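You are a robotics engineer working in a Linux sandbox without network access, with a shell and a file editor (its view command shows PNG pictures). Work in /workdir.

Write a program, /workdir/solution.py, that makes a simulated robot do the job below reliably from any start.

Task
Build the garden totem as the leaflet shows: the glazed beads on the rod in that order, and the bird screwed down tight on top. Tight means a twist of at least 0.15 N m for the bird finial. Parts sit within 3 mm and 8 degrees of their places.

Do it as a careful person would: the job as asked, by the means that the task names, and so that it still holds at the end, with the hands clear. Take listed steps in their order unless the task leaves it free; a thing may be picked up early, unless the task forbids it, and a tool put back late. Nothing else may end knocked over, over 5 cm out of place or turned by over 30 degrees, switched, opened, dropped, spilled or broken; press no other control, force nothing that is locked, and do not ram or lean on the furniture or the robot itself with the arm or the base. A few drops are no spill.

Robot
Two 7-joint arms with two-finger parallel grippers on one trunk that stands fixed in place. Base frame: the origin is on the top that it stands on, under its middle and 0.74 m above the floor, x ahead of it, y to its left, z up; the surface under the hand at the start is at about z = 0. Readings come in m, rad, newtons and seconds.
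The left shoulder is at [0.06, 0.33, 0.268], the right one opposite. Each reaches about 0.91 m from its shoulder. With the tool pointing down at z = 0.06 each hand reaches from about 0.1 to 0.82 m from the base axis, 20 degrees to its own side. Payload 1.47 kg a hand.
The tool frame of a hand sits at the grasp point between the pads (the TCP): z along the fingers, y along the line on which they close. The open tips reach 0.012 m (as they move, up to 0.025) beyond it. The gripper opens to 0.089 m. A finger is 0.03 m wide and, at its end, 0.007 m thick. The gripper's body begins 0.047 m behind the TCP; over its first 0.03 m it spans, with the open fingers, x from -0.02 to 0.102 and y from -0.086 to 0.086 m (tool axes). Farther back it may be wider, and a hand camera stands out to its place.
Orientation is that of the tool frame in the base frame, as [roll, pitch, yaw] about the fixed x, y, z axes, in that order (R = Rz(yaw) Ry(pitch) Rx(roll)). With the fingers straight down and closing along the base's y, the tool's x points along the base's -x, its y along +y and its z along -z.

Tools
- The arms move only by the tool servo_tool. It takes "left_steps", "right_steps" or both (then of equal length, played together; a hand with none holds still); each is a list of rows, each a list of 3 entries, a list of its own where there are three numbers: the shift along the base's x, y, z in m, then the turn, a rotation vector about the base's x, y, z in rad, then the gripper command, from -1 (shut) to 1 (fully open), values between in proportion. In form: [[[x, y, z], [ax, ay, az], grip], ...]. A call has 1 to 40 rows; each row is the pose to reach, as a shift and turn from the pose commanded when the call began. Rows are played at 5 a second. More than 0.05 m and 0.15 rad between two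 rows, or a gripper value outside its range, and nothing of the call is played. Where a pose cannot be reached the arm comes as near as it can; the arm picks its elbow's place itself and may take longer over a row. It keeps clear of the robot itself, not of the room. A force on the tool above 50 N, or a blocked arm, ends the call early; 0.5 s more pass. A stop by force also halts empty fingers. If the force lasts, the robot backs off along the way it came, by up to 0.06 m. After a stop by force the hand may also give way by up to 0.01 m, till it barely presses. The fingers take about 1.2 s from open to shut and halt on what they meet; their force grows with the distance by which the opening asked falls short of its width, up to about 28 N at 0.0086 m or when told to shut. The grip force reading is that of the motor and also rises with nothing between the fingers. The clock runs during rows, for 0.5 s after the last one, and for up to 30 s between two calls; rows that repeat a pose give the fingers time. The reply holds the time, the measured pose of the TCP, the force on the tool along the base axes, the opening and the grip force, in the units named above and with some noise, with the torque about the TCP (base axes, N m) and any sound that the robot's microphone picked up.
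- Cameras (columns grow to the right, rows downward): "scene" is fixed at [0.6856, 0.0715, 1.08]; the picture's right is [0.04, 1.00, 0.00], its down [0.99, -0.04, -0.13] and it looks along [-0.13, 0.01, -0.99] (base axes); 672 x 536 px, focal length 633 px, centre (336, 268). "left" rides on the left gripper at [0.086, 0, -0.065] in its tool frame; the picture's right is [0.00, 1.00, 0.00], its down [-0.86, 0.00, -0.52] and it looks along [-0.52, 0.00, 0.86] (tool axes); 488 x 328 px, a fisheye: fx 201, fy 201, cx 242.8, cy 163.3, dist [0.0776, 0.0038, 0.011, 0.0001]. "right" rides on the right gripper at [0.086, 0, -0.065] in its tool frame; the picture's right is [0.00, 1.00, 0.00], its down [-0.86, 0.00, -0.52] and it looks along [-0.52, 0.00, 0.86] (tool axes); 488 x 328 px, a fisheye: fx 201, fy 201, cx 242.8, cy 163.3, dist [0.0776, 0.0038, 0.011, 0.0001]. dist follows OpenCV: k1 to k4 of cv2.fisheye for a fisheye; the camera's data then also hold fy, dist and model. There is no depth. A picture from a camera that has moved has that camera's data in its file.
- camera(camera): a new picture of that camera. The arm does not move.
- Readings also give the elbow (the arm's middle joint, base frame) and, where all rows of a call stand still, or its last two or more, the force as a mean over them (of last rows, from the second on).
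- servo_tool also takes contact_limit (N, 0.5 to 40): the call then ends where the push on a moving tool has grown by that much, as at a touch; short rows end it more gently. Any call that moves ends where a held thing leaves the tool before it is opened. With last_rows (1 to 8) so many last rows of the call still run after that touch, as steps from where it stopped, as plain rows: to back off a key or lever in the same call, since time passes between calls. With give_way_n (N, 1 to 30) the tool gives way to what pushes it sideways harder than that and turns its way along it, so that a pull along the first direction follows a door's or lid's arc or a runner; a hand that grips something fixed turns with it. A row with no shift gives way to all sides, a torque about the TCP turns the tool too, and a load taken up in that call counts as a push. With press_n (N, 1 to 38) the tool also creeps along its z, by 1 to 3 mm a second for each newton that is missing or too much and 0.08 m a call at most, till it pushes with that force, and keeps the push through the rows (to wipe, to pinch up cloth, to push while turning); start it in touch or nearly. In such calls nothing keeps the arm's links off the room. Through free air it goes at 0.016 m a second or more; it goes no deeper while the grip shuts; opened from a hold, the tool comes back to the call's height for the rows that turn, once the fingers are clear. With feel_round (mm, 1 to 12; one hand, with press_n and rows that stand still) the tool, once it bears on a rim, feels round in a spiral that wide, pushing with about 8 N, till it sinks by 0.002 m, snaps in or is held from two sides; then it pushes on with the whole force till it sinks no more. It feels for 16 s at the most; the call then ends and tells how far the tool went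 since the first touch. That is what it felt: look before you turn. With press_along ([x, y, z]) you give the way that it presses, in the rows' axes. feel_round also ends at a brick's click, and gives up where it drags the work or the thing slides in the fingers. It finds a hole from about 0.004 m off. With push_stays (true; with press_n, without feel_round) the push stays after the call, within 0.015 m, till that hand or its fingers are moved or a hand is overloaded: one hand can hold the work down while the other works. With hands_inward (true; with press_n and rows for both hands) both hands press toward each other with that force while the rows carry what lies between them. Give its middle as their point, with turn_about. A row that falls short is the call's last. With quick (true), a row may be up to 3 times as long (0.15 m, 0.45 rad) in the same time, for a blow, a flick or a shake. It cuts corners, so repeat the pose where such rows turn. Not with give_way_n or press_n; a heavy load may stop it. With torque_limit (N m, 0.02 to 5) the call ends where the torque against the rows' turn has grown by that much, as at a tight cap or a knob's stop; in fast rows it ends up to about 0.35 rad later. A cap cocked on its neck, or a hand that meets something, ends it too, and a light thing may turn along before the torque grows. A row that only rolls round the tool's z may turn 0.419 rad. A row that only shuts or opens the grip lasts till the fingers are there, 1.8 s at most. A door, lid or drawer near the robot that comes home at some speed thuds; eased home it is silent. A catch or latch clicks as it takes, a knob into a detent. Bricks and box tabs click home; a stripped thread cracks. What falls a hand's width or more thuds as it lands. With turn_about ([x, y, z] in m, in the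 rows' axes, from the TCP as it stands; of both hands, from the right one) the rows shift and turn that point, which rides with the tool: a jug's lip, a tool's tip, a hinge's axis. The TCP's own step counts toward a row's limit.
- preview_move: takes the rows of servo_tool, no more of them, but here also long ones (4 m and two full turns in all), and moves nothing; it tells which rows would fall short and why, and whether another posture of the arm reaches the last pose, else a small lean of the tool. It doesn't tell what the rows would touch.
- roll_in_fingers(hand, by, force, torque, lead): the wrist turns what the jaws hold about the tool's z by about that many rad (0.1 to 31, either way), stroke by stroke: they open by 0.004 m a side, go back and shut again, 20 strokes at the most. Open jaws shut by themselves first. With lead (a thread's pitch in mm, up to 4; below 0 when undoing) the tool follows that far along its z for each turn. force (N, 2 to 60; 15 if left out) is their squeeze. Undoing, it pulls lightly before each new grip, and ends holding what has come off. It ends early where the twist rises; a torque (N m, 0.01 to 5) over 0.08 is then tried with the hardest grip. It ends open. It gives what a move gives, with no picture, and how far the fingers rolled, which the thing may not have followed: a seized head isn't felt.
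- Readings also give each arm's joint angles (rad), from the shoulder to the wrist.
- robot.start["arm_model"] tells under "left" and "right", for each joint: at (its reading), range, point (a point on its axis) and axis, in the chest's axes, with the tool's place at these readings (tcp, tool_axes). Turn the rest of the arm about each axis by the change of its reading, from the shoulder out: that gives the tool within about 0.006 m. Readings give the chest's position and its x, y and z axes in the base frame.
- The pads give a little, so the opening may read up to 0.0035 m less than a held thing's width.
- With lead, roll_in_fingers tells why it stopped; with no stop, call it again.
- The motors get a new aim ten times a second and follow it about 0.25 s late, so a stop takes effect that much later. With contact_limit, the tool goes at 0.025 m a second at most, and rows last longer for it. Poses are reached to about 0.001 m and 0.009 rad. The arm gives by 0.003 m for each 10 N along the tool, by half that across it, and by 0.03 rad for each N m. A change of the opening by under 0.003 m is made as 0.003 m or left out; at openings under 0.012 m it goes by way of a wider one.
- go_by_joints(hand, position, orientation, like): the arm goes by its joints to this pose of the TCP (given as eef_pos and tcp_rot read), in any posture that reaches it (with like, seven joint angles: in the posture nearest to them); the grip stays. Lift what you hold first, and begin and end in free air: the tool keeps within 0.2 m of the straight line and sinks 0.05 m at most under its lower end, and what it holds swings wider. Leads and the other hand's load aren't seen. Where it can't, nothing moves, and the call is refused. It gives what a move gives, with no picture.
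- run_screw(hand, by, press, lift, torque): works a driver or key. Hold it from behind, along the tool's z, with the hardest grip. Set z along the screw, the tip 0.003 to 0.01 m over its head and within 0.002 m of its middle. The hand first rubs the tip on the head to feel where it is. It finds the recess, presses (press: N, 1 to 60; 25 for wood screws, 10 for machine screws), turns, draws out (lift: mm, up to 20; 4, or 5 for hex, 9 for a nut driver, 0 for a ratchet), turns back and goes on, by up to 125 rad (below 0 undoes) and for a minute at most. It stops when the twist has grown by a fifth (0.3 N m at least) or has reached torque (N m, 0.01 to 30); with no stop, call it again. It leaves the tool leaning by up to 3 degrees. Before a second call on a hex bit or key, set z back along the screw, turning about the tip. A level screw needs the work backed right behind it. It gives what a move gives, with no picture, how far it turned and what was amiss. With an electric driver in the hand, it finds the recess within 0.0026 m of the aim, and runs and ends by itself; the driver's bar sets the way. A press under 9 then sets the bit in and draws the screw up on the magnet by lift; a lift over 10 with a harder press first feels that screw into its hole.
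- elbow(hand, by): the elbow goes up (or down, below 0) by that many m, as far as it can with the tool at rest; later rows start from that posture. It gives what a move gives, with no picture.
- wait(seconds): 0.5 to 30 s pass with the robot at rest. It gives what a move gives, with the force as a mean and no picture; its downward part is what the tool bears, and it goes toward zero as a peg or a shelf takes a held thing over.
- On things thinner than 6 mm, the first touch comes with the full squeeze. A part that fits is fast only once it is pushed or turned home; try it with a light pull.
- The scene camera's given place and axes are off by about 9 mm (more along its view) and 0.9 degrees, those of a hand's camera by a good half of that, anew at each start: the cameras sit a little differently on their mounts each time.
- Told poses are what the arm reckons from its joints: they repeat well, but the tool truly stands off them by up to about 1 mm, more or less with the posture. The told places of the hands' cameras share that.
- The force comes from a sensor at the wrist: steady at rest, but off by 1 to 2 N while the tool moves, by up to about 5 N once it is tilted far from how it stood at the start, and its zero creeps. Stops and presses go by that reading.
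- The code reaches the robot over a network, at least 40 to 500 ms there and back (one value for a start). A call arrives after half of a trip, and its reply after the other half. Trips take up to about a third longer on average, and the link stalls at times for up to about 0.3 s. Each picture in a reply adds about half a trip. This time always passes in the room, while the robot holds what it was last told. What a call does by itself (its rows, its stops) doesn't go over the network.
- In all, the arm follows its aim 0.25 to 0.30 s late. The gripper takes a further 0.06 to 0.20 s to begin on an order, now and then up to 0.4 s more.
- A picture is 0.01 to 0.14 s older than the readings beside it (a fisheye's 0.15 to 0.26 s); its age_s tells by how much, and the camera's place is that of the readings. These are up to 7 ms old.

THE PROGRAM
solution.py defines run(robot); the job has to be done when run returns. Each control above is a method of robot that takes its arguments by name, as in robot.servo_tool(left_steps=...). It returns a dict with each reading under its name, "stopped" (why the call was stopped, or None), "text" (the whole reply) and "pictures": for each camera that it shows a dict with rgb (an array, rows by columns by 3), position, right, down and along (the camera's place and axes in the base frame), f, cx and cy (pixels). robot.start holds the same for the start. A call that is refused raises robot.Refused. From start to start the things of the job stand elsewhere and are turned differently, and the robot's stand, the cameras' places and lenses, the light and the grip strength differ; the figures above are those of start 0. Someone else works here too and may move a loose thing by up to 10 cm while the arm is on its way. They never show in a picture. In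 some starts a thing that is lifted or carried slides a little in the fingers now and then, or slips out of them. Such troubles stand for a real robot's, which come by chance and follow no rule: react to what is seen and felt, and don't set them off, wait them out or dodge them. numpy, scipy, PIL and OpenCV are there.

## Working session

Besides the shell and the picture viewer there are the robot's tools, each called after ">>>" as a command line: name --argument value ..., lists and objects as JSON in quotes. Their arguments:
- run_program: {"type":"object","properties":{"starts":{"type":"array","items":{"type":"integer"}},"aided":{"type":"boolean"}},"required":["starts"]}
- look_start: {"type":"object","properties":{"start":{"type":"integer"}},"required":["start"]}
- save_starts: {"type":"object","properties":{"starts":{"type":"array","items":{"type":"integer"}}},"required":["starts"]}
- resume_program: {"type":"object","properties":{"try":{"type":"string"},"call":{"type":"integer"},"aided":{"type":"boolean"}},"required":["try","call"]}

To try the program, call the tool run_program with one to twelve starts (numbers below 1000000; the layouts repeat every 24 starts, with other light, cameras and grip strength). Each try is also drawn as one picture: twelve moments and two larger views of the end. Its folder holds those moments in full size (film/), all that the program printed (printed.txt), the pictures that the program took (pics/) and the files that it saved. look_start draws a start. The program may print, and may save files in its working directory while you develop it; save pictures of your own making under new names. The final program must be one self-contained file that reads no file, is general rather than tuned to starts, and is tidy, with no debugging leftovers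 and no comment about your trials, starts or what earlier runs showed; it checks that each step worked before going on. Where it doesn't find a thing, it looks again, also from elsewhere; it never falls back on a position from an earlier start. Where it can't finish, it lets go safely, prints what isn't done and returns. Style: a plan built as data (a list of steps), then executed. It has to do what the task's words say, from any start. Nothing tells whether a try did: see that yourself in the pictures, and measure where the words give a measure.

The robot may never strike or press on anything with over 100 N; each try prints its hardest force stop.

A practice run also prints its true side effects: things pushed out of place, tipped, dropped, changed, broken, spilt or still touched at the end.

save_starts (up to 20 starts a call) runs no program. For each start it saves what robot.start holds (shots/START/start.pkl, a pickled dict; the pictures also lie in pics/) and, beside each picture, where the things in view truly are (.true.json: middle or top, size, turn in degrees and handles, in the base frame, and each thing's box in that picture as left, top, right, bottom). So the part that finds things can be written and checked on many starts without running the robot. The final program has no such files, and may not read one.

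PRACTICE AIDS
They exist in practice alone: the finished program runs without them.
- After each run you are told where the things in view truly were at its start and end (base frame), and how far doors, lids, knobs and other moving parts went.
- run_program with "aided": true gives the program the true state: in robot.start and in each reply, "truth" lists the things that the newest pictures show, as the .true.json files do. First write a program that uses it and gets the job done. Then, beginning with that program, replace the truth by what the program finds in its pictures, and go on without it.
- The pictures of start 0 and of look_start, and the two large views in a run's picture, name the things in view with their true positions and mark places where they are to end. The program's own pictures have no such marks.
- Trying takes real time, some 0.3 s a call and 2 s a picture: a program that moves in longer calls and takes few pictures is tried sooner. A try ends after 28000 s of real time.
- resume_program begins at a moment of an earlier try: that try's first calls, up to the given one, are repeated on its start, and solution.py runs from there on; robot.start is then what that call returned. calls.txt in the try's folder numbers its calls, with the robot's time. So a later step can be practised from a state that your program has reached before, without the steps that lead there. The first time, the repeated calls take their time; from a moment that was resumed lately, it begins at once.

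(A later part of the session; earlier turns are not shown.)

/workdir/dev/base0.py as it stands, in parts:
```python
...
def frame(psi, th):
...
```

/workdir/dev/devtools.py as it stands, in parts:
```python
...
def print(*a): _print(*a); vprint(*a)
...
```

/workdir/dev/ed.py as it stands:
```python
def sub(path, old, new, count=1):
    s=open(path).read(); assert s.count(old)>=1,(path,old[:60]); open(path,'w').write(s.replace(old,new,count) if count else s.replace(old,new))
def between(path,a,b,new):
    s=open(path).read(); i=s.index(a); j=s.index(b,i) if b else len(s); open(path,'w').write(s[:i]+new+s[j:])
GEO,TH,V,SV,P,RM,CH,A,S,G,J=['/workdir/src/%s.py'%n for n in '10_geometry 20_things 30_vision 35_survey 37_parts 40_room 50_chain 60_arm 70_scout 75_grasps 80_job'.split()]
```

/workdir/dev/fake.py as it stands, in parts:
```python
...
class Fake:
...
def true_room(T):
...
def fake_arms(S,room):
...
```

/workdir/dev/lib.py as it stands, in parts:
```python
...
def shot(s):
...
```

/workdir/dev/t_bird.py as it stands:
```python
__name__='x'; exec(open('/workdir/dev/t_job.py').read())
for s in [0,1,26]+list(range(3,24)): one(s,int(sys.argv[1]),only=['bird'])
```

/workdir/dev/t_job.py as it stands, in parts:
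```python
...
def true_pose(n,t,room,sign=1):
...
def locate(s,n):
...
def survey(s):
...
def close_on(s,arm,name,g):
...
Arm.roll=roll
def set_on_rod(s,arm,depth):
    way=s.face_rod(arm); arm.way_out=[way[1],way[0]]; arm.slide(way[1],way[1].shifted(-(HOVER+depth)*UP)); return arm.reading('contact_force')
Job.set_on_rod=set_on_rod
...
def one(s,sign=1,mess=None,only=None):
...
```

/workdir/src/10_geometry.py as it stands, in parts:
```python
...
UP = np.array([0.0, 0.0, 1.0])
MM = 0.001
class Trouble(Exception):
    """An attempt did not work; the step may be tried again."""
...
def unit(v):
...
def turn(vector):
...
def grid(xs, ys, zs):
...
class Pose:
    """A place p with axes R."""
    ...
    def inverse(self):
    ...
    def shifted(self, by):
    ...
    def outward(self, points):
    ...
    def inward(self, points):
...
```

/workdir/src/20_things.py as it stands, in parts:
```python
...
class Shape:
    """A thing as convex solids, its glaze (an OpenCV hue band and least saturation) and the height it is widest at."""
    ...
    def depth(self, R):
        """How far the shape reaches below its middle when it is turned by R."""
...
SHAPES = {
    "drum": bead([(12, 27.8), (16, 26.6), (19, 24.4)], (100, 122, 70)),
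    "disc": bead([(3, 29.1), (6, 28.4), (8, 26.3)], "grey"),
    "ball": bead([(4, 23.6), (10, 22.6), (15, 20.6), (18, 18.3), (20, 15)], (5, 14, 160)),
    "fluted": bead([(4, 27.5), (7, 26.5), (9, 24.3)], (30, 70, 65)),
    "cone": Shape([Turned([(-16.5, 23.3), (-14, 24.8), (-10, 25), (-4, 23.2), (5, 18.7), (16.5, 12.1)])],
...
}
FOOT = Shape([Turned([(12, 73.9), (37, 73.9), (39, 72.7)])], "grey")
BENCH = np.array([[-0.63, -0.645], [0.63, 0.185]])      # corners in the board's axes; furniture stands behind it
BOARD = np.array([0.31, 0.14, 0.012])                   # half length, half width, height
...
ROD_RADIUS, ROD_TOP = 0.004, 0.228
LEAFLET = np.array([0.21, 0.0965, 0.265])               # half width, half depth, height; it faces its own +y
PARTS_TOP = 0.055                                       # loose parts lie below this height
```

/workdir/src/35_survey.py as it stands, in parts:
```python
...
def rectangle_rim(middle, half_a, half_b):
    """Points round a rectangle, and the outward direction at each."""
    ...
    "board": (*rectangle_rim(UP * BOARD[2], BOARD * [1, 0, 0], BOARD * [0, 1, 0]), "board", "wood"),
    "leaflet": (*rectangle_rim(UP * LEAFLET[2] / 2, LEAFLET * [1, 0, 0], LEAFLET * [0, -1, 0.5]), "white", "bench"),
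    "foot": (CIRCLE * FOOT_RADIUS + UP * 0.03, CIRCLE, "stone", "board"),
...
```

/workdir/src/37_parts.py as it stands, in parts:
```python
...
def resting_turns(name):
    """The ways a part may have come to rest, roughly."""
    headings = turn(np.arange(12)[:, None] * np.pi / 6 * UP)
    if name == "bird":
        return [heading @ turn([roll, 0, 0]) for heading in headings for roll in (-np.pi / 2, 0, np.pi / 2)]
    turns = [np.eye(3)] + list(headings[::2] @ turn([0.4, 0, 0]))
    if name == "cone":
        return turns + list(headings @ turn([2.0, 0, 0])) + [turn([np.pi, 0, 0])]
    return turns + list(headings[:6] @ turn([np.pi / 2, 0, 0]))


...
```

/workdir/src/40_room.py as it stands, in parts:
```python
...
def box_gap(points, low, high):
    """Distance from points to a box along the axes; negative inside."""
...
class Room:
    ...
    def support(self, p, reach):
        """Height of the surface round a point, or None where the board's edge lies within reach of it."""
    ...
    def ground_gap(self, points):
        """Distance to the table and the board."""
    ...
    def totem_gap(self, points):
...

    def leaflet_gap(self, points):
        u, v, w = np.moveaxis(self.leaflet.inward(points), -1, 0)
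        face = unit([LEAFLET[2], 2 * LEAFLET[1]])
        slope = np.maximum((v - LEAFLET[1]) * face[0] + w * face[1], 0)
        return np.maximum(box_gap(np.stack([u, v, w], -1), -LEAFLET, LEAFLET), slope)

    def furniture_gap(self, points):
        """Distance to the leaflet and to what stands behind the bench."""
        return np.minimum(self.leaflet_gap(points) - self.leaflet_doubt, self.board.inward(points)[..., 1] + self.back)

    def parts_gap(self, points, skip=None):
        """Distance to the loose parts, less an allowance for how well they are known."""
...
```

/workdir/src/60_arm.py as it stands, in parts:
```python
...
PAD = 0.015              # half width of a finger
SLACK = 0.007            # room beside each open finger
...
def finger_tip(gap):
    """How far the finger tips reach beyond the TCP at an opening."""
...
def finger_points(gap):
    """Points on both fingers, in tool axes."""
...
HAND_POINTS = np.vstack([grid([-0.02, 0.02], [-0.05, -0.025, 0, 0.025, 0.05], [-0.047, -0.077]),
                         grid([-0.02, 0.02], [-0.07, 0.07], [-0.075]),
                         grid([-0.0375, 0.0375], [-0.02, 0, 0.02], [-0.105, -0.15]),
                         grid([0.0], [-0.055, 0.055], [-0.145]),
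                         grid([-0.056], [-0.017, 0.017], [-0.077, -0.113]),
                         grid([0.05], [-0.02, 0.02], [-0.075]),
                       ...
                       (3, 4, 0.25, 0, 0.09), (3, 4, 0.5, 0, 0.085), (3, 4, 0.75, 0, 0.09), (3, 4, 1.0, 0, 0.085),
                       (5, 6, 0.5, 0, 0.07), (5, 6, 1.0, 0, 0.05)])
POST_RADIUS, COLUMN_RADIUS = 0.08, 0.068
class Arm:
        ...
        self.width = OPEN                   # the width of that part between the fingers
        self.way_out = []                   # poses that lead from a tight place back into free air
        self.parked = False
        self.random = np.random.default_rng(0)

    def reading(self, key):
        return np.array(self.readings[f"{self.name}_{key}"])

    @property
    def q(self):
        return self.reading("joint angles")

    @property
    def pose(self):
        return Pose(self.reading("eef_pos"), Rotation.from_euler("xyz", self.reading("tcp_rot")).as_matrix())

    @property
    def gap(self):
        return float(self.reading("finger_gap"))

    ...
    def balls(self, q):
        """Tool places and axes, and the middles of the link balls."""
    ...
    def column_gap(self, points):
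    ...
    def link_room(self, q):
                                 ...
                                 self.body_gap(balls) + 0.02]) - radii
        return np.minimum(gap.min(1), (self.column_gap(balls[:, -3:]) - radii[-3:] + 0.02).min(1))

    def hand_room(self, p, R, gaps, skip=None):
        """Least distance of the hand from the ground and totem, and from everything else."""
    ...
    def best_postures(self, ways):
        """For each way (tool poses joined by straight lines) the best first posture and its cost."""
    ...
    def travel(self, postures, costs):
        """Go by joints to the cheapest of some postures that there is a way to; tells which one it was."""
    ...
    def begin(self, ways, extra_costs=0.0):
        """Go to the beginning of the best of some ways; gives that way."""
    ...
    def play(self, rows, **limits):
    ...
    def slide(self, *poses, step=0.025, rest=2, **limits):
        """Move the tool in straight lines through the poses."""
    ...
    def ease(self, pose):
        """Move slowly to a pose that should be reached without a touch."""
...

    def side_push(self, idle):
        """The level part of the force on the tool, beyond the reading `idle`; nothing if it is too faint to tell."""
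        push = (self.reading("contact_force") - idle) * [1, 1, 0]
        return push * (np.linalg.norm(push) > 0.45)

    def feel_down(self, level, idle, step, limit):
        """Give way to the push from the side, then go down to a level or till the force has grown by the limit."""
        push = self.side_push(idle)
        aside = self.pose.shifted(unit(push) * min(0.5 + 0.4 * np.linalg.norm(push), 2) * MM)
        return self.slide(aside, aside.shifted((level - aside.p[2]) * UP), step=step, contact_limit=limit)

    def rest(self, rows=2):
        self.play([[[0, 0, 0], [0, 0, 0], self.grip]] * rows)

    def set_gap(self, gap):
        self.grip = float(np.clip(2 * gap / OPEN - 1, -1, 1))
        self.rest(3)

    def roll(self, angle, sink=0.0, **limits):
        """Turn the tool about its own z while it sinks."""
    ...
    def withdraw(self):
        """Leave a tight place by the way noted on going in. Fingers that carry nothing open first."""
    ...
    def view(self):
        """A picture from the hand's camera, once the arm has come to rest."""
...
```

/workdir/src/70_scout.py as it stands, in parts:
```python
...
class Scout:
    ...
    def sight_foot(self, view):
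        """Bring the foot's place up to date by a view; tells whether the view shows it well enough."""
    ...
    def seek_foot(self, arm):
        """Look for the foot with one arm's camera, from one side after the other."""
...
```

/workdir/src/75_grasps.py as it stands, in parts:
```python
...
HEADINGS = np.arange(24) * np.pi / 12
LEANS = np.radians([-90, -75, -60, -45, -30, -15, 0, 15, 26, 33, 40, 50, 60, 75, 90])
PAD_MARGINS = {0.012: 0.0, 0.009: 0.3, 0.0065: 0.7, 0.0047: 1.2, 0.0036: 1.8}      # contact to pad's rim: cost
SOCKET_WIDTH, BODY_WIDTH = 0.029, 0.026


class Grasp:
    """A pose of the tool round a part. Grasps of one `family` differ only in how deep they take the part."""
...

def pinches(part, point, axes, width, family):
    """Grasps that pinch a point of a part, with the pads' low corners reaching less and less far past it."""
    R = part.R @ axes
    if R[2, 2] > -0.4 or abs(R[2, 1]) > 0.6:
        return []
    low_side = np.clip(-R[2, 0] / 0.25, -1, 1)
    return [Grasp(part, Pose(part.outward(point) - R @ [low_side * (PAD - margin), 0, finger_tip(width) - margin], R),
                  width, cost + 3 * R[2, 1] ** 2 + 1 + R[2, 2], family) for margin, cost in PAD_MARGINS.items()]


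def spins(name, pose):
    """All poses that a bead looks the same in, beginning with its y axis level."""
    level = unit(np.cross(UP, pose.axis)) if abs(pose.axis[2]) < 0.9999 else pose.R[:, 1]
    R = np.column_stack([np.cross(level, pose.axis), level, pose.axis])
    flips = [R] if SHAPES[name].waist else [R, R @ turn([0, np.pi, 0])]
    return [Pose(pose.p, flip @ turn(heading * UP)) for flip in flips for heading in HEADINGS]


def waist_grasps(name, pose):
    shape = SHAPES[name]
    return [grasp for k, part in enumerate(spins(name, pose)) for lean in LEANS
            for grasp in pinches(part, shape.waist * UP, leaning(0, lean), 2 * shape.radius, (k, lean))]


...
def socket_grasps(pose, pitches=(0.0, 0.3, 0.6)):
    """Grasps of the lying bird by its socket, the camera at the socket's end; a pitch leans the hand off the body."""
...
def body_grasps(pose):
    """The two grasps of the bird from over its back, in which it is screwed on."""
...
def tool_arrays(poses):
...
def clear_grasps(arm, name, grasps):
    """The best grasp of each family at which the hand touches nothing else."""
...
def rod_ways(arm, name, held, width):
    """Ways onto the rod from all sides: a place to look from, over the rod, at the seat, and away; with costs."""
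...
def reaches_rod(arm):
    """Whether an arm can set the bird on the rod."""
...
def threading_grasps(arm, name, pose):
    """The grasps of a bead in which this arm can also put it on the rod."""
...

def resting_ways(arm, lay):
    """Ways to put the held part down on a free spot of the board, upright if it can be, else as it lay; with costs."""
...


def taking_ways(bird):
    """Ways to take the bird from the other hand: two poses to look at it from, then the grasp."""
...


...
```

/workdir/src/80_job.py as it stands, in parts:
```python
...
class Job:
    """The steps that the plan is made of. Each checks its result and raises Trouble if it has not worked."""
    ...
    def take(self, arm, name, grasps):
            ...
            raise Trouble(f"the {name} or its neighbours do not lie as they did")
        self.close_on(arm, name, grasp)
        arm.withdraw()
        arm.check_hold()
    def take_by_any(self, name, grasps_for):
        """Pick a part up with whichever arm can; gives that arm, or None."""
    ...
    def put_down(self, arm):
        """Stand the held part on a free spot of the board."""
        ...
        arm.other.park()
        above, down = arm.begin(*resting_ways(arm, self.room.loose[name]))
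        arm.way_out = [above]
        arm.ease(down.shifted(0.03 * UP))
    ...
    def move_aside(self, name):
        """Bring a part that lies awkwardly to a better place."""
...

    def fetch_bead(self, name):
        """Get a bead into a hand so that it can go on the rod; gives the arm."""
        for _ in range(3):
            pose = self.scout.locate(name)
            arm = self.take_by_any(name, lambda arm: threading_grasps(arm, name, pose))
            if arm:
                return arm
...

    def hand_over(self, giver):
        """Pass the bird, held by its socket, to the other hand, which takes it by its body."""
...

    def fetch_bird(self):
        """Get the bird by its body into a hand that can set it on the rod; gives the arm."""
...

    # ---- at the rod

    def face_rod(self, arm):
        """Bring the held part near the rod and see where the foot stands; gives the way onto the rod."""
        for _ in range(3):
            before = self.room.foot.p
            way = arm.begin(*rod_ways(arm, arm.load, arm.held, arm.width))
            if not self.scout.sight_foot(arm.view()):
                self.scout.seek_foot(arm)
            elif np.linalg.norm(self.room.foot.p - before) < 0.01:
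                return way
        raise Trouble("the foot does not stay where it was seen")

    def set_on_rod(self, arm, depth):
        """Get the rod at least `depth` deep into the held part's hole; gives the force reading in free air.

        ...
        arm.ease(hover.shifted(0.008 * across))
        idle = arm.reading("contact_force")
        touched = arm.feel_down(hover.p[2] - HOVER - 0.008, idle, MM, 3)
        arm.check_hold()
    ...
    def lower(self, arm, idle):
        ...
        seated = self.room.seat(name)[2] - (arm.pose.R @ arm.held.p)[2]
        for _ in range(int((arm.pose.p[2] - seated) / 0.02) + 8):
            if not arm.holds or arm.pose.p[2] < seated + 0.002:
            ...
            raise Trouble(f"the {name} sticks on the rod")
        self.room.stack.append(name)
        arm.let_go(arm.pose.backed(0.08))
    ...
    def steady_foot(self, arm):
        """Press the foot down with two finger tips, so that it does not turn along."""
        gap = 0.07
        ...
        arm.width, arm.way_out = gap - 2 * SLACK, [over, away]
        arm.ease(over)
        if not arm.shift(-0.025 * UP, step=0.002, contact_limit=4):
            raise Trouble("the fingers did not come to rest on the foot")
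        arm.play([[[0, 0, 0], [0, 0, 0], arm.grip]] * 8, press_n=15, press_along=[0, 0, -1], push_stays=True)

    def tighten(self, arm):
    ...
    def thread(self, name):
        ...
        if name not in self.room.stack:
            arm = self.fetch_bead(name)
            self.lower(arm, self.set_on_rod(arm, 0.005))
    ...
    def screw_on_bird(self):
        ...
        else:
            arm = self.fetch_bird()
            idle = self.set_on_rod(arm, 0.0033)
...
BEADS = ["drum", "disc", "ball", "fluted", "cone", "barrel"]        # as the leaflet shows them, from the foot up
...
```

```bash
cd /workdir && python3 - <<'E'
exec(open('dev/ed.py').read())
sub(TH,'''LEAFLET = np.array([0.21, 0.0965, 0.265])               # half width, half depth, height; it faces its own +y
''','''LEAFLET = np.array([0.21, 0.0965, 0.265])               # half width, half depth, height; it faces its own +y
LEAFLET_SLOPE = np.array([0, -0.14, 0.265])             # from the sheet's lower edge to its upper edge
''')
sub(SV,'''(*rectangle_rim(UP * LEAFLET[2] / 2, LEAFLET * [1, 0, 0], LEAFLET * [0, -1, 0.5]), "white", "bench"),''',
'''(*rectangle_rim(LEAFLET * [0, 1, 0] + LEAFLET_SLOPE / 2, LEAFLET * [1, 0, 0], LEAFLET_SLOPE / 2),
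                "white", "bench"),''')
between(RM,"    def leaflet_gap","    def furniture_gap",'''    def leaflet_gap(self, points):
        local = self.leaflet.inward(points)
        before = (local - LEAFLET * [0, 1, 0]) @ unit(np.cross(LEAFLET_SLOPE, [1, 0, 0]))
        return np.maximum(box_gap(local, -LEAFLET, LEAFLET), np.maximum(before, 0))

''')
sub(A,"(5, 6, 0.5, 0, 0.07), (5, 6, 1.0, 0, 0.05)])","(5, 6, 0.5, 0, 0.07), (6, 6, 0.0, -0.09, 0.055), (6, 6, 0.0, 0, 0.05)])")
sub(A,"(self.column_gap(balls[:, -3:]) - radii[-3:] + 0.02)","(self.column_gap(balls[:, -4:]) - radii[-4:] + 0.02)")
sub(A,'''    @property
    def holds(self):''','''    @property
    def wrench(self):
        """The force and the torque on the tool."""
        return np.array([self.reading("contact_force"), self.reading("ft_torque")])

    @property
    def holds(self):''')
between(A,"    def side_push","    def rest(",'''    def side_push(self, idle):
        """The level part of the force on the tool, beyond the wrench `idle`; nothing if it is too faint to tell."""
        push = (self.wrench - idle)[0] * [1, 1, 0]
        return push * (np.linalg.norm(push) > 0.45)

    def feel_down(self, level, idle, step, limit, righting=False):
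        """Give way to the push from the side, then go down to a level or till the force has grown by the limit.

        With `righting` the held part is also turned about its middle, as far as a rod that it jams on urges.
        """
        push, part = self.side_push(idle), self.pose @ self.held
        force, torque = self.wrench - idle
        tilting = (torque - np.cross(part.p - self.pose.p, force)) * [1, 1, 0]
        angle = 0.04 * (righting and np.linalg.norm(tilting) > 0.1)
        way = unit(push) * min(0.5 + 0.4 * np.linalg.norm(push), 2) * MM
        aside = Pose(part.p + way, turn(angle * unit(tilting)) @ part.R) @ self.held.inverse()
        return self.slide(aside, aside.shifted((level - aside.p[2]) * UP), step=step, contact_limit=limit)

''')
between(J,"    def face_rod","    def set_on_rod",'''    def face_rod(self, arm):
        """Bring the held part near the rod and see where the foot stands; gives the way onto the rod."""
        before = self.room.foot.p
        way = arm.begin(*rod_ways(arm, arm.load, arm.held, arm.width))
        if not self.scout.sight_foot(arm.view()):
            self.scout.seek_foot(arm)
        elif np.linalg.norm(self.room.foot.p - before) < 0.01:
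            return way
        return arm.begin(*rod_ways(arm, arm.load, arm.held, arm.width))

''')
sub(J,"gives the force reading in free air.","gives the wrench in free air.")
sub(J,'''idle = arm.reading("contact_force")
        touched''','''idle = arm.wrench
        touched''')
between(J,"        for _ in range(int((arm.pose.p[2] - seated)","        self.room.stack.append(name)",'''        for _ in range(int((arm.pose.p[2] - seated) / 0.02) + 12):
            if arm.holds and arm.pose.p[2] > seated + 0.002:
                arm.feel_down(max(arm.pose.p[2] - 0.02, seated - MM), idle, 0.005, 6, righting=True)
        if arm.holds and arm.pose.p[2] > seated + 0.01:
            raise Trouble(f"the {name} sticks on the rod")
''')
sub(J,'''        self.close_on(arm, name, grasp)
        arm.withdraw()''','''        self.room.loose[name] = grasp.part
        self.close_on(arm, name, grasp)
        arm.withdraw()''')
sub(J,'''        arm.ease(over)
        if not''','''        arm.ease(over)
        idle = arm.wrench
        if not''')
sub(J,'''        arm.play([[[0, 0, 0], [0, 0, 0], arm.grip]] * 8, press_n=15, press_along=[0, 0, -1], push_stays=True)
''','''        for _ in range(3):
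            row = [(0.3 * MM * arm.side_push(idle)).tolist(), [0, 0, 0], arm.grip]
            arm.play([row] * 6, press_n=12, press_along=[0, 0, -1], push_stays=True)
''')
sub(J,'"""Press the foot down with two finger tips, so that it does not turn along."""','"""Press the foot down with two finger tips, without pushing it sideways, so that it does not turn along."""')
sub('/workdir/dev/t_job.py',"return arm.reading('contact_force')","return arm.wrench")
E
cat > dev/t6.py <<'E'
exec(open('dev/lib.py').read()); exec(open('dev/fake.py').read())
S,T=shot(0); r,A=fake_arms(S,true_room(T))
for a in A:
    p,R,b=a.balls(a.q[None]); print(((b[0,-3:]-p)@R[0]*1e3).round())
room=A[0].room; print(room.leaflet_gap(room.leaflet.outward([[0,.0965,0],[0,-.044,.265],[0,.1,.265],[0,0,0.05],[0,-.2,.1]]))*1e3)
E
python3 dev/t6.py; export OMP_NUM_THREADS=1; (timeout 560 python3 dev/t_job.py "[3,9,12,13,15,19,20,26,8,14,0,1]" > /tmp/a.txt 2>&1 &  timeout 560 python3 dev/t_job.py "[4,5,6,7,10,11,16,17,18,21,22,23]" > /tmp/b.txt 2>&1; wait); cat /tmp/a.txt /tmp/b.txt | sed -E 's/ c[0-9.]+ g[0-9-]+ o[0-9-]+//g'
```

```text
[[  31.   22. -198.]
 [  -0.    0. -240.]
 [  -0.    0. -150.]]
[[  32.  -21. -198.]
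 [  -0.    0. -240.]
 [  -0.    0. -150.]]
[  0.     0.   126.88   0.   103.5 ]
3 1 drum:l50 | disc:l40 | ball:l40 | flut:l33 | cone:l33 | barr:l-15 | bird:l | bird:r | DOWN tilt0 | bird:l legs 63 t 16
9 1 drum:l40 | disc:l40 | ball:l40 | flut:l33 | cone:l33 | barr:l0 | bird:l | bird:r | DOWN tilt0 | bird:l legs 62 t 14
12 1 drum:l40 | disc:l40 | ball:l40 | flut:l33 | cone:l33 | barr:l0 | bird:r | bird:l legs 56 t 14
13 1 drum:l40 | disc:l40 | ball:l40 | flut:l33 | cone:r33 | barr:l90 | bird:l | bird:r | DOWN tilt0 | bird:l legs 75 t 17
15 1 drum:l40 | disc:l15 | DOWN tilt0 | disc:l40 | ball:l40 | flut:l33 | cone:l-30 | barr:l15 | bird:l | bird:r | DOWN tilt0 | bird:l legs 73 t 17
19 1 drum:l40 | disc:l40 | ball:l40 | flut:l33 | cone:l33 | barr:l-15 | bird:l | bird:r | DOWN tilt0 | bird:l legs 64 t 17
20 1 drum:l40 | disc:l50 | ball:l40 | flut:l33 | cone:l-30 | barr:l0 | bird:l | bird:r | DOWN tilt0 | bird:l legs 68 t 26
26 1 drum:l40 | disc:l40 | ball:l40 | flut:l33 | cone:l33 | barr:l-45 | bird:r | bird:l legs 58 t 16
8 1 drum:r40 | disc:r40 | ball:r40 | flut:r33 | cone:r33 | barr:l26 | bird:r('ends', -1, np.float6 | DOWN tilt77 | bird:r('ends', -1, np.float6 | DOWN tilt78 | bird:r | bird:l legs 67 t 20
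14 1 drum:r40 | disc:l15 | DOWN tilt0 | disc:r40 | ball:r40 | flut:r-60 | cone:r33 | barr:r15 | bird:r | DOWN tilt82 | bird:r | bird:l legs 77 t 21
0 1 drum:l40 | disc:r40 | ball:l-90 | flut:l33 | cone:l-45 | barr:r0 | bird:l | bird:r legs 59 t 16
1 1 drum:l40 | disc:r40 | ball:r40 | flut:l-60 | cone:l33 | barr:l0 | bird:l | bird:r legs 63 t 14
4 1 drum:l40 | disc:r40 | ball:r40 | flut:l33 | cone:l33 | barr:r0 | bird:l | bird:r legs 59 t 13
5 1 drum:l40 | disc:r40 | ball:r40 | flut:l33 | cone:r-30 | barr:r0 | bird:l | bird:r legs 54 t 14
6 1 drum:l40 | disc:r40 | ball:r40 | flut:l-45 | cone:r-30 | barr:r0 | bird:l | bird:r legs 68 t 15
7 1 drum:l40 | disc:r40 | ball:r40 | flut:l40 | cone:l33 | barr:r90 | bird:l | bird:r legs 60 t 14
10 1 drum:l40 | disc:r0 | DOWN tilt0 | disc:l40 | ball:r40 | flut:l33 | cone:l-30 | barr:l0 | bird:l | bird:r legs 77 t 20
11 1 drum:l40 | disc:r40 | ball:r40 | flut:l33 | cone:l33 | barr:r0 | bird:l | bird:r legs 61 t 15
Trouble in the step 'put the disc bead on the rod': there is no grasp of the disc that suits the rod
16 1 drum:l40 | disc:r0 | DOWN tilt0 | disc:r0 | DOWN tilt0 | disc:l0 | DOWN tilt0 | disc:r0 | DOWN tilt0 | disc:l40 | ball:r40 | flut:l-45 | cone:r-30 | barr:r0 | bird:l | bird:r legs 97 t 23
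17 1 drum:l40 | disc:r40 | ball:r40 | flut:r33 | cone:l33 | barr:r0 | bird:l | bird:r legs 65 t 15
18 1 drum:l40 | disc:r40 | ball:r40 | flut:l-45 | cone:l33 | barr:r0 | bird:l | bird:r legs 64 t 15
21 1 drum:l40 | disc:r26 | DOWN tilt0 | disc:r40 | ball:l40 | flut:l33 | cone:r33 | barr:l-15 | bird:l | bird:r legs 72 t 17
22 1 drum:l40 | disc:r40 | ball:l40 | flut:l33 | cone:l33 | barr:r-15 | bird:l | bird:r legs 66 t 18
23 1 drum:l40 | disc:r40 | ball:r40 | flut:l40 | cone:r40 | barr:l90 | bird:l | bird:r legs 72 t 16
```

```bash
cd /workdir && cat > dev/t7.py <<'E'
import sys; exec(open('dev/t_job.py').read().split("if __name__")[0])
S,T=shot(16); r=Fake(S); r.hold={}; job=Job(r); room=job.room; room.__dict__.update(true_room(T).__dict__)
for n in room.loose: room.loose[n]=true_pose(n,T[n],room,1); print(n,room.board.inward(room.loose[n].p))
print('foot',room.board.inward(room.foot.p),'leaflet',room.board.inward(room.leaflet.p),'shoulders',[room.board.inward(a.chain.shoulder) for a in job.arms])
job.survey(); room.stack.append('drum'); del room.loose['drum']
t=time.time()
for y in(.09,.03,-.03,-.09):
    row=[]
    for x in np.arange(-.24,.25,.04):
        P=Pose(room.board.outward([x,y,.02])); room.loose['disc']=P; c=[]
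        if min(room.parts_gap(P.p[None],'disc')[0],room.totem_gap(P.p[None])[0])<.04: row.append('   xx   '); continue
        for a in job.arms:
            g=threading_grasps(a,'disc',P); c.append(min(a.best_postures([k.way() for k in g])[0]+[k.cost for k in g],default=np.inf))
        row.append('%3.0f/%3.0f '%tuple(c))
    print(''.join(row))
print(time.time()-t)
E
OMP_NUM_THREADS=1 python3 dev/t7.py
```

```text
drum [-0.06  0.12  0.03]
disc [ 0.15 -0.09  0.02]
ball [0.16 0.05 0.03]
fluted [-0.25  0.14  0.02]
cone [0.07 0.16 0.02]
barrel [0.37 0.12 0.01]
lozenge [ 0.25 -0.07  0.03]
bird [-0.17  0.    0.03]
foot [ 0.   -0.02  0.  ] leaflet [-0.01 -0.26  0.  ] shoulders [array([-0.34, -0.4 ,  0.27]), array([ 0.32, -0.39,  0.27])]
   xx      xx     4/inf   4/inf   4/inf   4/inf    xx   inf/inf inf/  4    xx      xx      xx   inf/  3 
   xx      xx      xx      xx      xx      xx      xx      xx      xx      xx      xx      xx   inf/  3 
   xx      xx      xx      xx      xx      xx      xx      xx      xx   inf/inf inf/inf    xx      xx   
  3/inf   4/inf inf/inf inf/inf    xx      xx      xx      xx      xx   inf/inf inf/inf    xx      xx   
8.953388214111328
```

```bash
cd /workdir && python3 - <<'E'
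exec(open('dev/ed.py').read())
between(G,"def resting_ways","def taking_ways",'''def useful_grasps(arm, name, pose):
    """The grasps that lead on to the rod. For a lying bird they lead to the other hand first."""
    if name != "bird":
        return threading_grasps(arm, name, pose)
    if pose.tilt > STANDING:
        return clear_grasps(arm, name, socket_grasps(pose))
    return clear_grasps(arm, name, body_grasps(pose)) if reaches_rod(arm) else []


def lies_handy(arms, name, pose):
    """Whether one of the arms has a useful grasp of a part that lies like this."""
    return any(np.isfinite(arm.best_postures([grasp.way() for grasp in useful_grasps(arm, name, pose)])[0]).any()
               for arm in arms)


def resting_ways(arm, lay):
    """Ways to put the held part down on a free spot of the board, upright if it can be, else as it lay; with costs."""
    room, name, shape = arm.room, arm.load, SHAPES[arm.load]
    spots = room.board.outward(grid(np.arange(-0.24, 0.25, 0.04), [-0.09, -0.03, 0.03, 0.09], [BOARD[2]]))
    free = np.minimum.reduce([room.parts_gap(spots + 0.015 * UP), room.totem_gap(spots), room.leaflet_gap(spots) - 0.06])
    stretch = np.abs([np.linalg.norm((spots - a.chain.shoulder)[:, :2], axis=1) - 0.44 for a in (arm, arm.other)])
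    spot_costs = 60 * np.maximum(0.09 - free, 0) + np.dot([20, 60], np.maximum(stretch - 0.14, 0)) + stretch.sum(0)
    spot_costs[free < shape.bound + 0.005] = np.inf
    ways, costs = [], []
    for R, cost in ((np.eye(3), 0.0), (lay.R, 4.0)):
        tool = Pose(shape.depth(R) * UP, R) @ arm.held.inverse()
        lift = max(1.5 * MM - tool.outward(np.vstack([HAND_POINTS, finger_points(arm.width)]))[:, 2].min(), 0)
        for k in np.argsort(spot_costs)[:20]:
            for heading in HEADINGS[::2]:
                down = Pose(spots[k] + lift * UP, turn(heading * UP)) @ tool
                ways.append([down.shifted(0.075 * UP), down])
                costs.append(cost + spot_costs[k] + 700 * lift)
    ground, others = arm.hand_room(*tool_arrays([way[1] for way in ways]), [arm.width + 2 * SLACK], name)
    reach, postures = arm.best_postures(ways)
    costs, handy = np.where((ground > 0) & (others > 0.01), reach + costs, np.inf), {}
    for k in np.argsort(costs)[:np.isfinite(costs).sum()]:
        part = ways[k][1] @ arm.held
        key = tuple(np.round([*part.p, *part.axis], 2))
        if key not in handy and len(handy) < 30 and sum(handy.values()) < 2:
            handy[key] = lies_handy((arm, arm.other), name, part)
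        costs[k] += 0 if handy.get(key) else 12
    return ways, postures, costs


''')
sub(G,"SOCKET_WIDTH, BODY_WIDTH = 0.029, 0.026\n","SOCKET_WIDTH, BODY_WIDTH = 0.029, 0.026\nSTANDING = 0.5                      # a bird that tilts by more than this lies\n")
sub(J,"        above, down = arm.begin(*resting_ways(arm, self.room.loose[name]))\n","        ways, postures, costs = resting_ways(arm, self.room.loose[name])\n        above, down = ways[arm.travel(postures, costs)]\n")
between(J,"    def fetch_bead","    def hand_over","")
between(J,"    def fetch_bird","    # ---- at the rod",'''    def fetch(self, name):
        """Get a part into a hand so that it can go on the rod; gives the arm."""
        for _ in range(4):
            pose = self.scout.locate(name)
            arm = self.take_by_any(name, lambda arm: useful_grasps(arm, name, pose))
            if arm is None:
                self.move_aside(name)
            elif name != "bird" or pose.tilt <= STANDING:
                return arm
            else:
                self.hand_over(arm)
                if reaches_rod(arm.other):
                    return arm.other
                self.put_down(arm.other)
        raise Trouble(f"there is no grasp of the {name} that suits the rod")

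''')
sub(J,"self.fetch_bead(name)","self.fetch(name)"); sub(J,"self.fetch_bird()",'self.fetch("bird")')
E
cat > dev/t_mess.py <<'E'
# planner test with one part moved or tumbled at random
import sys; exec(open('dev/t_job.py').read().split("if __name__")[0])
def trial(seed):
    g=np.random.default_rng(seed); s=int(g.integers(24)); s=26 if s==2 else s
    name=(BEADS+['bird','bird'])[g.integers(8)]; kind=g.choice(['moved','tumbled'])
    def mess(room):
        P=room.loose[name]; shape=SHAPES[name]
        while True:
            R=turn([0,0,g.uniform(0,7)])@(P.R if P.tilt>1 else np.eye(3))
            if kind=='tumbled':
                a={'cone':g.choice([2.0,2.0,np.pi]),'disc':0,'fluted':0}.get(name,np.pi/2)
                R=turn([0,0,g.uniform(0,7)])@(P.R if name=='bird' else turn([a,0,0]))
            p=P.p+np.r_[g.uniform(-.1,.1,2),0]; z=room.support(p,.012)
            if z is None or np.linalg.norm(p-P.p)>.1 or box_gap(room.board.inward(p)[:2],*BENCH)>-.02: continue
            Q=Pose([*p[:2],z+shape.depth(R)],R); pts=Q.outward(shape.points)
            if min(room.parts_gap(pts,name).min(),room.totem_gap(pts).min(),room.leaflet_gap(pts).min(),room.ground_gap(pts).min()+.001)>0: break
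        room.loose[name]=Q; print('#',seed,name,kind,'tilt %.0f'%np.degrees(Q.tilt),room.board.inward(Q.p)[:2],end=' :: ')
    one(s,1,mess,[name])
for k in eval(sys.argv[1]): trial(k)
E
export OMP_NUM_THREADS=1; (timeout 560 python3 dev/t_job.py "[8,14,16,15,10,21,3]" > /tmp/a.txt 2>&1 &  timeout 560 python3 dev/t_mess.py "range(40)" > /tmp/b.txt 2>&1; wait); cat /tmp/a.txt /tmp/b.txt | sed -E 's/ c[0-9.]+ g[0-9-]+ o[0-9-]+//g'
```

```text
8 1 drum:r40 | disc:r40 | ball:r40 | flut:r33 | cone:r33 | barr:l26 | bird:r('ends', -1, np.float6 | DOWN tilt78 | bird:r | bird:l legs 57 t 15
14 1 drum:r40 | disc:l15 | DOWN tilt0 | disc:r40 | ball:r40 | flut:r-60 | cone:r33 | barr:r15 | bird:r | DOWN tilt82 | bird:r | bird:l legs 77 t 18
16 1 drum:l40 | disc:r0 | DOWN tilt0 | disc:l40 | ball:r40 | flut:l-45 | cone:r-30 | barr:r0 | bird:l | bird:r legs 70 t 18
15 1 drum:l40 | disc:l15 | DOWN tilt0 | disc:l40 | ball:l40 | flut:l33 | cone:l-30 | barr:l15 | bird:l | bird:r | DOWN tilt0 | bird:l legs 70 t 23
10 1 drum:l40 | disc:r0 | DOWN tilt0 | disc:l40 | ball:r40 | flut:l33 | cone:l-30 | barr:l0 | bird:l | bird:r legs 77 t 21
21 1 drum:l40 | disc:r26 | DOWN tilt0 | disc:r40 | ball:l40 | flut:l33 | cone:r33 | barr:l-15 | bird:l | bird:r legs 72 t 17
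3 1 drum:l50 | disc:l40 | ball:l40 | flut:l33 | cone:l33 | barr:l-15 | bird:l | bird:r | DOWN tilt0 | bird:l legs 66 t 18
# 0 barrel tumbled tilt 90 [0.1  0.09] :: 20 1 barr:l90 legs 9 t 6
# 1 cone tumbled tilt 180 [-0.08  0.12] :: Trouble in the step 'put the cone bead on the rod': neither hand can get at the cone
Trouble in the step 'put the cone bead on the rod': neither hand can get at the cone
11 1 FAILED put the cone bead on the rod legs 16 t 2
# 2 ball moved tilt 0 [ 0.08 -0.07] :: 20 1 ball:l40 legs 10 t 5
# 3 drum moved tilt 0 [-0.1   0.08] :: 19 1 drum:l40 legs 6 t 1
# 4 bird tumbled tilt 96 [-0.26  0.03] :: 17 1 bird:l | bird:r legs 25 t 5
# 5 bird moved tilt 96 [-0.27 -0.01] :: 16 1 bird:l | bird:r legs 23 t 5
# 6 cone tumbled tilt 115 [-0.15  0.01] :: Trouble in the step 'put the cone bead on the rod': there is no grasp of the cone that suits the rod
Trouble in the step 'put the cone bead on the rod': there is no grasp of the cone that suits the rod
10 1 cone:l-90 | DOWN tilt114 | cone:r-90 | DOWN tilt114 | cone:l90 | DOWN tilt114 | cone:r-90 | DOWN tilt114 | cone:r90 | DOWN tilt114 | cone:r90 | DOWN tilt114 | cone:r-90 | DOWN tilt114 | cone:r-90 | DOWN tilt114 | FAILED put the cone bead on the rod legs 68 t 38
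# 7 barrel tumbled tilt 90 [0.11 0.12] :: 22 1 barr:r-90 legs 9 t 2
# 8 ball moved tilt 0 [ 0.19 -0.12] :: 17 1 ball:r40 legs 9 t 1
# 9 bird tumbled tilt 89 [-0.27 -0.2 ] :: 10 1 bird:l | bird:r legs 24 t 4
# 10 bird moved tilt 93 [-0.29 -0.23] :: 18 1 bird:l('ends', -1, np.float6 | DOWN tilt92 | bird:r | bird:l legs 35 t 6
# 11 disc tumbled tilt 0 [0.24 0.06] :: 3 1 disc:l40 legs 7 t 1
# 12 ball tumbled tilt 90 [-0.05  0.1 ] :: 14 1 ball:r-90 legs 8 t 1
# 13 bird tumbled tilt 93 [-0.14  0.1 ] :: 21 1 bird:l | bird:r legs 23 t 4
# 14 bird tumbled tilt 96 [-0.21  0.01] :: 3 1 bird:l | bird:r | DOWN tilt0 | bird:l legs 31 t 12
# 15 barrel tumbled tilt 90 [0.1  0.11] :: 22 1 barr:r90 legs 10 t 3
# 16 cone tumbled tilt 115 [-0.12 -0.  ] :: Trouble in the step 'put the cone bead on the rod': there is no grasp of the cone that suits the rod
Trouble in the step 'put the cone bead on the rod': there is no grasp of the cone that suits the rod
12 1 cone:l-90 | DOWN tilt114 | cone:l-90 | DOWN tilt114 | cone:l-90 | DOWN tilt114 | cone:l-90 | DOWN tilt114 | cone:l-90 | DOWN tilt114 | cone:l-90 | DOWN tilt114 | cone:l-90 | DOWN tilt114 | cone:l-90 | DOWN tilt114 | FAILED put the cone bead on the rod legs 53 t 39
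# 17 bird moved tilt 96 [-0.23 -0.02] :: 17 1 bird:l | bird:r legs 26 t 5
# 18 fluted moved tilt 0 [-0.29 -0.  ] :: 21 1 flut:l33 legs 7 t 2
# 19 fluted moved tilt 0 [-0.24  0.13] :: 14 1 flut:r33 legs 7 t 2
# 20 ball moved tilt 0 [0.06 0.12] :: 21 1 ball:l40 legs 9 t 1
# 21 bird moved tilt 94 [-0.22 -0.08] :: 7 1 bird:l | bird:r legs 21 t 5
# 22 ball tumbled tilt 90 [ 0.14 -0.13] :: 18 1 ball:r-90 legs 10 t 2
# 23 barrel moved tilt 0 [ 0.17 -0.11] :: 0 1 barr:r0 legs 8 t 3
# 24 ball tumbled tilt 90 [0.15 0.02] :: 9 1 ball:l-90 legs 7 t 1
# 25 disc tumbled tilt 0 [0.21 0.02] :: 12 1 disc:l15 | DOWN tilt0 | disc:l40 legs 14 t 4
# 26 fluted tumbled tilt 0 [-0.24  0.06] :: 20 1 flut:l33 legs 8 t 6
# 27 barrel moved tilt 0 [0.13 0.04] :: 0 1 barr:r0 legs 8 t 2
# 28 bird moved tilt 96 [-0.2  -0.06] :: 15 1 bird:l | bird:r | DOWN tilt0 | bird:l legs 27 t 8
# 29 drum tumbled tilt 90 [-0.21 -0.17] :: 22 1 drum:l40 legs 10 t 2
# 30 disc tumbled tilt 0 [0.13 0.1 ] :: 26 1 disc:l40 legs 7 t 1
# 31 bird moved tilt 75 [-0.02  0.09] :: 13 1 bird:l | bird:r | DOWN tilt0 | bird:l | NOSTEADY legs 24 t 12
# 32 disc tumbled tilt 0 [ 0.15 -0.12] :: 21 1 disc:r15 | DOWN tilt0 | disc:r40 legs 17 t 4
# 33 fluted moved tilt 0 [-0.29 -0.08] :: 21 1 flut:l33 legs 7 t 1
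# 34 drum moved tilt 0 [-0.13 -0.01] :: 1 1 drum:l40 legs 11 t 1
# 35 ball tumbled tilt 90 [ 0.17 -0.04] :: 26 1 ball:l-90 legs 8 t 1
# 36 disc moved tilt 0 [0.06 0.12] :: 9 1 disc:l40 legs 6 t 1
# 37 barrel tumbled tilt 90 [0.09 0.01] :: 3 1 barr:l90 legs 7 t 1
# 38 fluted moved tilt 0 [-0.38  0.04] :: 5 1 flut:l-45 legs 9 t 1
# 39 cone moved tilt 0 [-0.01  0.11] :: 23 1 cone:l0 | DOWN tilt0 | cone:l-30 legs 21 t 4
```

```bash
cd /workdir && python3 - <<'E'
exec(open('dev/ed.py').read())
between(G,"def pinches","def spins",'''def pinches(part, point, axes, width, family):
    """Grasps that pinch a point of a part, with the pads' low corners reaching less and less far past it.

    The low corners are those that are low as the part lies, or those that will be low once it stands.
    """
    R = part.R @ axes
    if R[2, 2] > -0.4 or abs(R[2, 1]) > 0.6:
        return []
    low_sides = {round(np.clip(-frame[2, 0] / 0.25, -1, 1), 1) for frame in (R, axes)}
    return [Grasp(part, Pose(part.outward(point) - R @ [side * (PAD - margin), 0, finger_tip(width) - margin], R),
                  width, cost + 3 * R[2, 1] ** 2 + 1 + R[2, 2], family)
            for side in low_sides for margin, cost in PAD_MARGINS.items()]


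''')
sub(G,'''    shape = SHAPES[name]
    return [grasp for k, part in enumerate(spins(name, pose)) for lean in LEANS
''','''    shape = SHAPES[name]
    leans = LEANS + np.pi * (name == "cone" and pose.tilt > 2.6)
    return [grasp for k, part in enumerate(spins(name, pose)) for lean in leans
''')
sub(G,'''    for R, cost in ((np.eye(3), 0.0), (lay.R, 4.0)):
''','''    on_side = [(turn([0, angle, 0]), 6.0) for angle in (-CONE_ON_SIDE, CONE_ON_SIDE) if name == "cone"]
    for R, cost in [(np.eye(3), 0.0), (lay.R, 4.0)] + on_side:
''')
sub(G,'upright if it can be, else as it lay; with costs."""','upright if it can be; with postures and costs."""')
sub(TH,'FOOT = Shape(','CONE_ON_SIDE = 2.05                                     # the tilt of the cone when it has fallen over\nFOOT = Shape(')
sub(P,"turn([2.0, 0, 0])","turn([CONE_ON_SIDE, 0, 0])")
sub('/workdir/dev/t_mess.py',"    name=(BEADS+['bird','bird'])[g.integers(8)]; kind=g.choice(['moved','tumbled'])","    name=(BEADS+['bird','bird'])[g.integers(8)]; kind=g.choice(['moved','tumbled'])\n    if len(sys.argv)>2: name,kind=sys.argv[2:4]")
E
export OMP_NUM_THREADS=1; (timeout 400 python3 dev/t_mess.py "range(14)" cone tumbled > /tmp/a.txt 2>&1 &  timeout 400 python3 dev/t_mess.py "range(100,135)" bird moved > /tmp/b.txt 2>&1; wait); cat /tmp/a.txt /tmp/b.txt | sed -E 's/ c[0-9.]+ g[0-9-]+ o[0-9-]+//g'
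```

```text
# 0 cone tumbled tilt 115 [-0.07  0.09] :: 20 1 cone:l90 legs 10 t 6
# 1 cone tumbled tilt 180 [-0.08  0.12] :: 11 1 cone:l195 | DOWN tilt117 | cone:r-90 legs 24 t 9
# 2 cone tumbled tilt 180 [-0.07  0.1 ] :: 20 1 cone:l206 | DOWN tilt117 | cone:l90 legs 14 t 12
# 3 cone tumbled tilt 115 [-0.04  0.12] :: 19 1 cone:l90 legs 8 t 2
# 4 cone tumbled tilt 115 [-0.28 -0.09] :: 17 1 cone:l-90 legs 10 t 1
# 5 cone tumbled tilt 180 [0.1  0.07] :: 16 1 cone:r206 | DOWN tilt117 | cone:r-90 legs 18 t 12
# 6 cone tumbled tilt 115 [-0.15  0.01] :: 10 1 cone:l-90 legs 10 t 2
# 7 cone tumbled tilt 180 [-0.22  0.05] :: 22 1 cone:l180 | DOWN tilt117 | cone:r90 legs 19 t 10
# 8 cone tumbled tilt 115 [-0.25 -0.11] :: 17 1 cone:l-90 legs 9 t 1
# 9 cone tumbled tilt 180 [-0.16 -0.07] :: 10 1 cone:l206 | DOWN tilt117 | cone:r-90 legs 20 t 9
# 10 cone tumbled tilt 115 [0.04 0.12] :: 18 1 cone:r90 legs 12 t 1
# 11 cone tumbled tilt 115 [-0.1  -0.09] :: 3 1 cone:l-90 legs 9 t 1
# 12 cone tumbled tilt 180 [-0.13  0.1 ] :: 14 1 cone:r180 | DOWN tilt117 | cone:l90 legs 20 t 4
# 13 cone tumbled tilt 180 [0.12 0.04] :: 21 1 cone:r180 | DOWN tilt117 | cone:r-90 legs 16 t 8
# 100 bird moved tilt 93 [-0.39 -0.16] :: 18 1 bird:l | bird:r legs 24 t 5
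# 101 bird moved tilt 94 [-0.25 -0.04] :: 7 1 bird:l | bird:r legs 24 t 6
# 102 bird moved tilt 89 [-0.26 -0.2 ] :: 10 1 bird:l | bird:r legs 24 t 5
# 103 bird moved tilt 75 [-0.14  0.1 ] :: 13 1 bird:r | bird:l | NOSTEADY legs 19 t 9
# 104 bird moved tilt 96 [-0.15 -0.07] :: 16 1 bird:l | bird:r legs 27 t 4
# 105 bird moved tilt 94 [-0.28 -0.09] :: 6 1 bird:l | bird:r legs 20 t 4
# 106 bird moved tilt 75 [-0.1   0.09] :: 13 1 bird:l | bird:r | DOWN tilt0 | bird:l | NOSTEADY legs 26 t 10
# 107 bird moved tilt 94 [-0.36  0.06] :: 26 1 bird:r('ends', 1, np.float64 | DOWN tilt94 | bird:l | bird:r | DOWN tilt0 | bird:l legs 38 t 11
# 108 bird moved tilt 91 [-0.27 -0.09] :: 0 1 bird:l | bird:r legs 22 t 6
# 109 bird moved tilt 75 [-0.03  0.09] :: Trouble in the step 'screw the bird down tight': neither hand can get at the bird
Trouble in the step 'screw the bird down tight': neither hand can get at the bird
13 1 FAILED screw the bird down tight legs 8 t 1
# 110 bird moved tilt 83 [-0.36 -0.07] :: Trouble in the step 'screw the bird down tight': neither hand can get at the bird
Trouble in the step 'screw the bird down tight': neither hand can get at the bird
14 1 FAILED screw the bird down tight legs 12 t 2
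# 111 bird moved tilt 93 [0.08 0.05] :: Trouble in the step 'screw the bird down tight': neither hand can get at the bird
Trouble in the step 'screw the bird down tight': neither hand can get at the bird
11 1 FAILED screw the bird down tight legs 16 t 1
# 112 bird moved tilt 93 [-0.24 -0.06] :: 4 1 bird:l | bird:r legs 24 t 3
# 113 bird moved tilt 94 [-0.21 -0.13] :: 6 1 bird:l | bird:r legs 23 t 3
# 114 bird moved tilt 96 [-0.2   0.02] :: 3 1 bird:l | bird:r | DOWN tilt0 | bird:l legs 30 t 6
# 115 bird moved tilt 96 [-0.23 -0.04] :: 15 1 bird:l | bird:r | DOWN tilt0 | bird:l legs 32 t 8
# 116 bird moved tilt 96 [-0.18 -0.02] :: 5 1 bird:l | bird:r legs 18 t 5
# 117 bird moved tilt 96 [-0.27 -0.  ] :: 3 1 bird:l | bird:r | DOWN tilt0 | bird:l legs 27 t 10
# 118 bird moved tilt 94 [-0.21 -0.03] :: 9 1 bird:l | bird:r | DOWN tilt0 | bird:l legs 32 t 7
# 119 bird moved tilt 89 [-0.28 -0.23] :: 10 1 bird:l('ends', 1, np.float64 | DOWN tilt88 | bird:r | bird:l legs 38 t 7
# 120 bird moved tilt 94 [-0.27 -0.05] :: 7 1 bird:l | bird:r legs 22 t 5
# 121 bird moved tilt 94 [-0.25 -0.18] :: 6 1 bird:l | bird:r legs 26 t 5
# 122 bird moved tilt 91 [-0.39 -0.06] :: 20 1 bird:r | bird:l legs 26 t 10
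# 123 bird moved tilt 91 [-0.26 -0.13] :: 0 1 bird:l | bird:r legs 22 t 5
# 124 bird moved tilt 93 [-0.15  0.1 ] :: 21 1 bird:l | bird:r legs 21 t 5
# 125 bird moved tilt 89 [-0.25 -0.23] :: 10 1 bird:l | bird:r legs 23 t 5
# 126 bird moved tilt 94 [-0.35 -0.14] :: 7 1 bird:l | bird:r legs 25 t 6
# 127 bird moved tilt 109 [-0.26 -0.08] :: 12 1 bird:r | bird:l legs 22 t 7
# 128 bird moved tilt 96 [-0.2  -0.01] :: 17 1 bird:l | bird:r legs 24 t 4
# 129 bird moved tilt 75 [-0.11  0.09] :: 13 1 bird:l | bird:r | DOWN tilt0 | bird:l | NOSTEADY legs 24 t 10
# 130 bird moved tilt 96 [-0.22  0.05] :: 17 1 bird:l | bird:r legs 28 t 6
# 131 bird moved tilt 93 [0.05 0.11] :: 11 1 bird:l | bird:r legs 22 t 7
# 132 bird moved tilt 91 [-0.39 -0.07] :: Trouble in the step 'screw the bird down tight': the right arm finds no clear way
20 1 bird:r('ends', -1, np.float6 | DOWN tilt91 | bird:l | DOWN tilt90 | bird:r | bird:l legs 48 t 31
# 133 bird moved tilt 109 [-0.28  0.03] :: 12 1 bird:l | bird:r | DOWN tilt0 | bird:l legs 29 t 11
# 134 bird moved tilt 93 [-0.25 -0.11] :: 18 1 bird:l | bird:r legs 23 t 5
```

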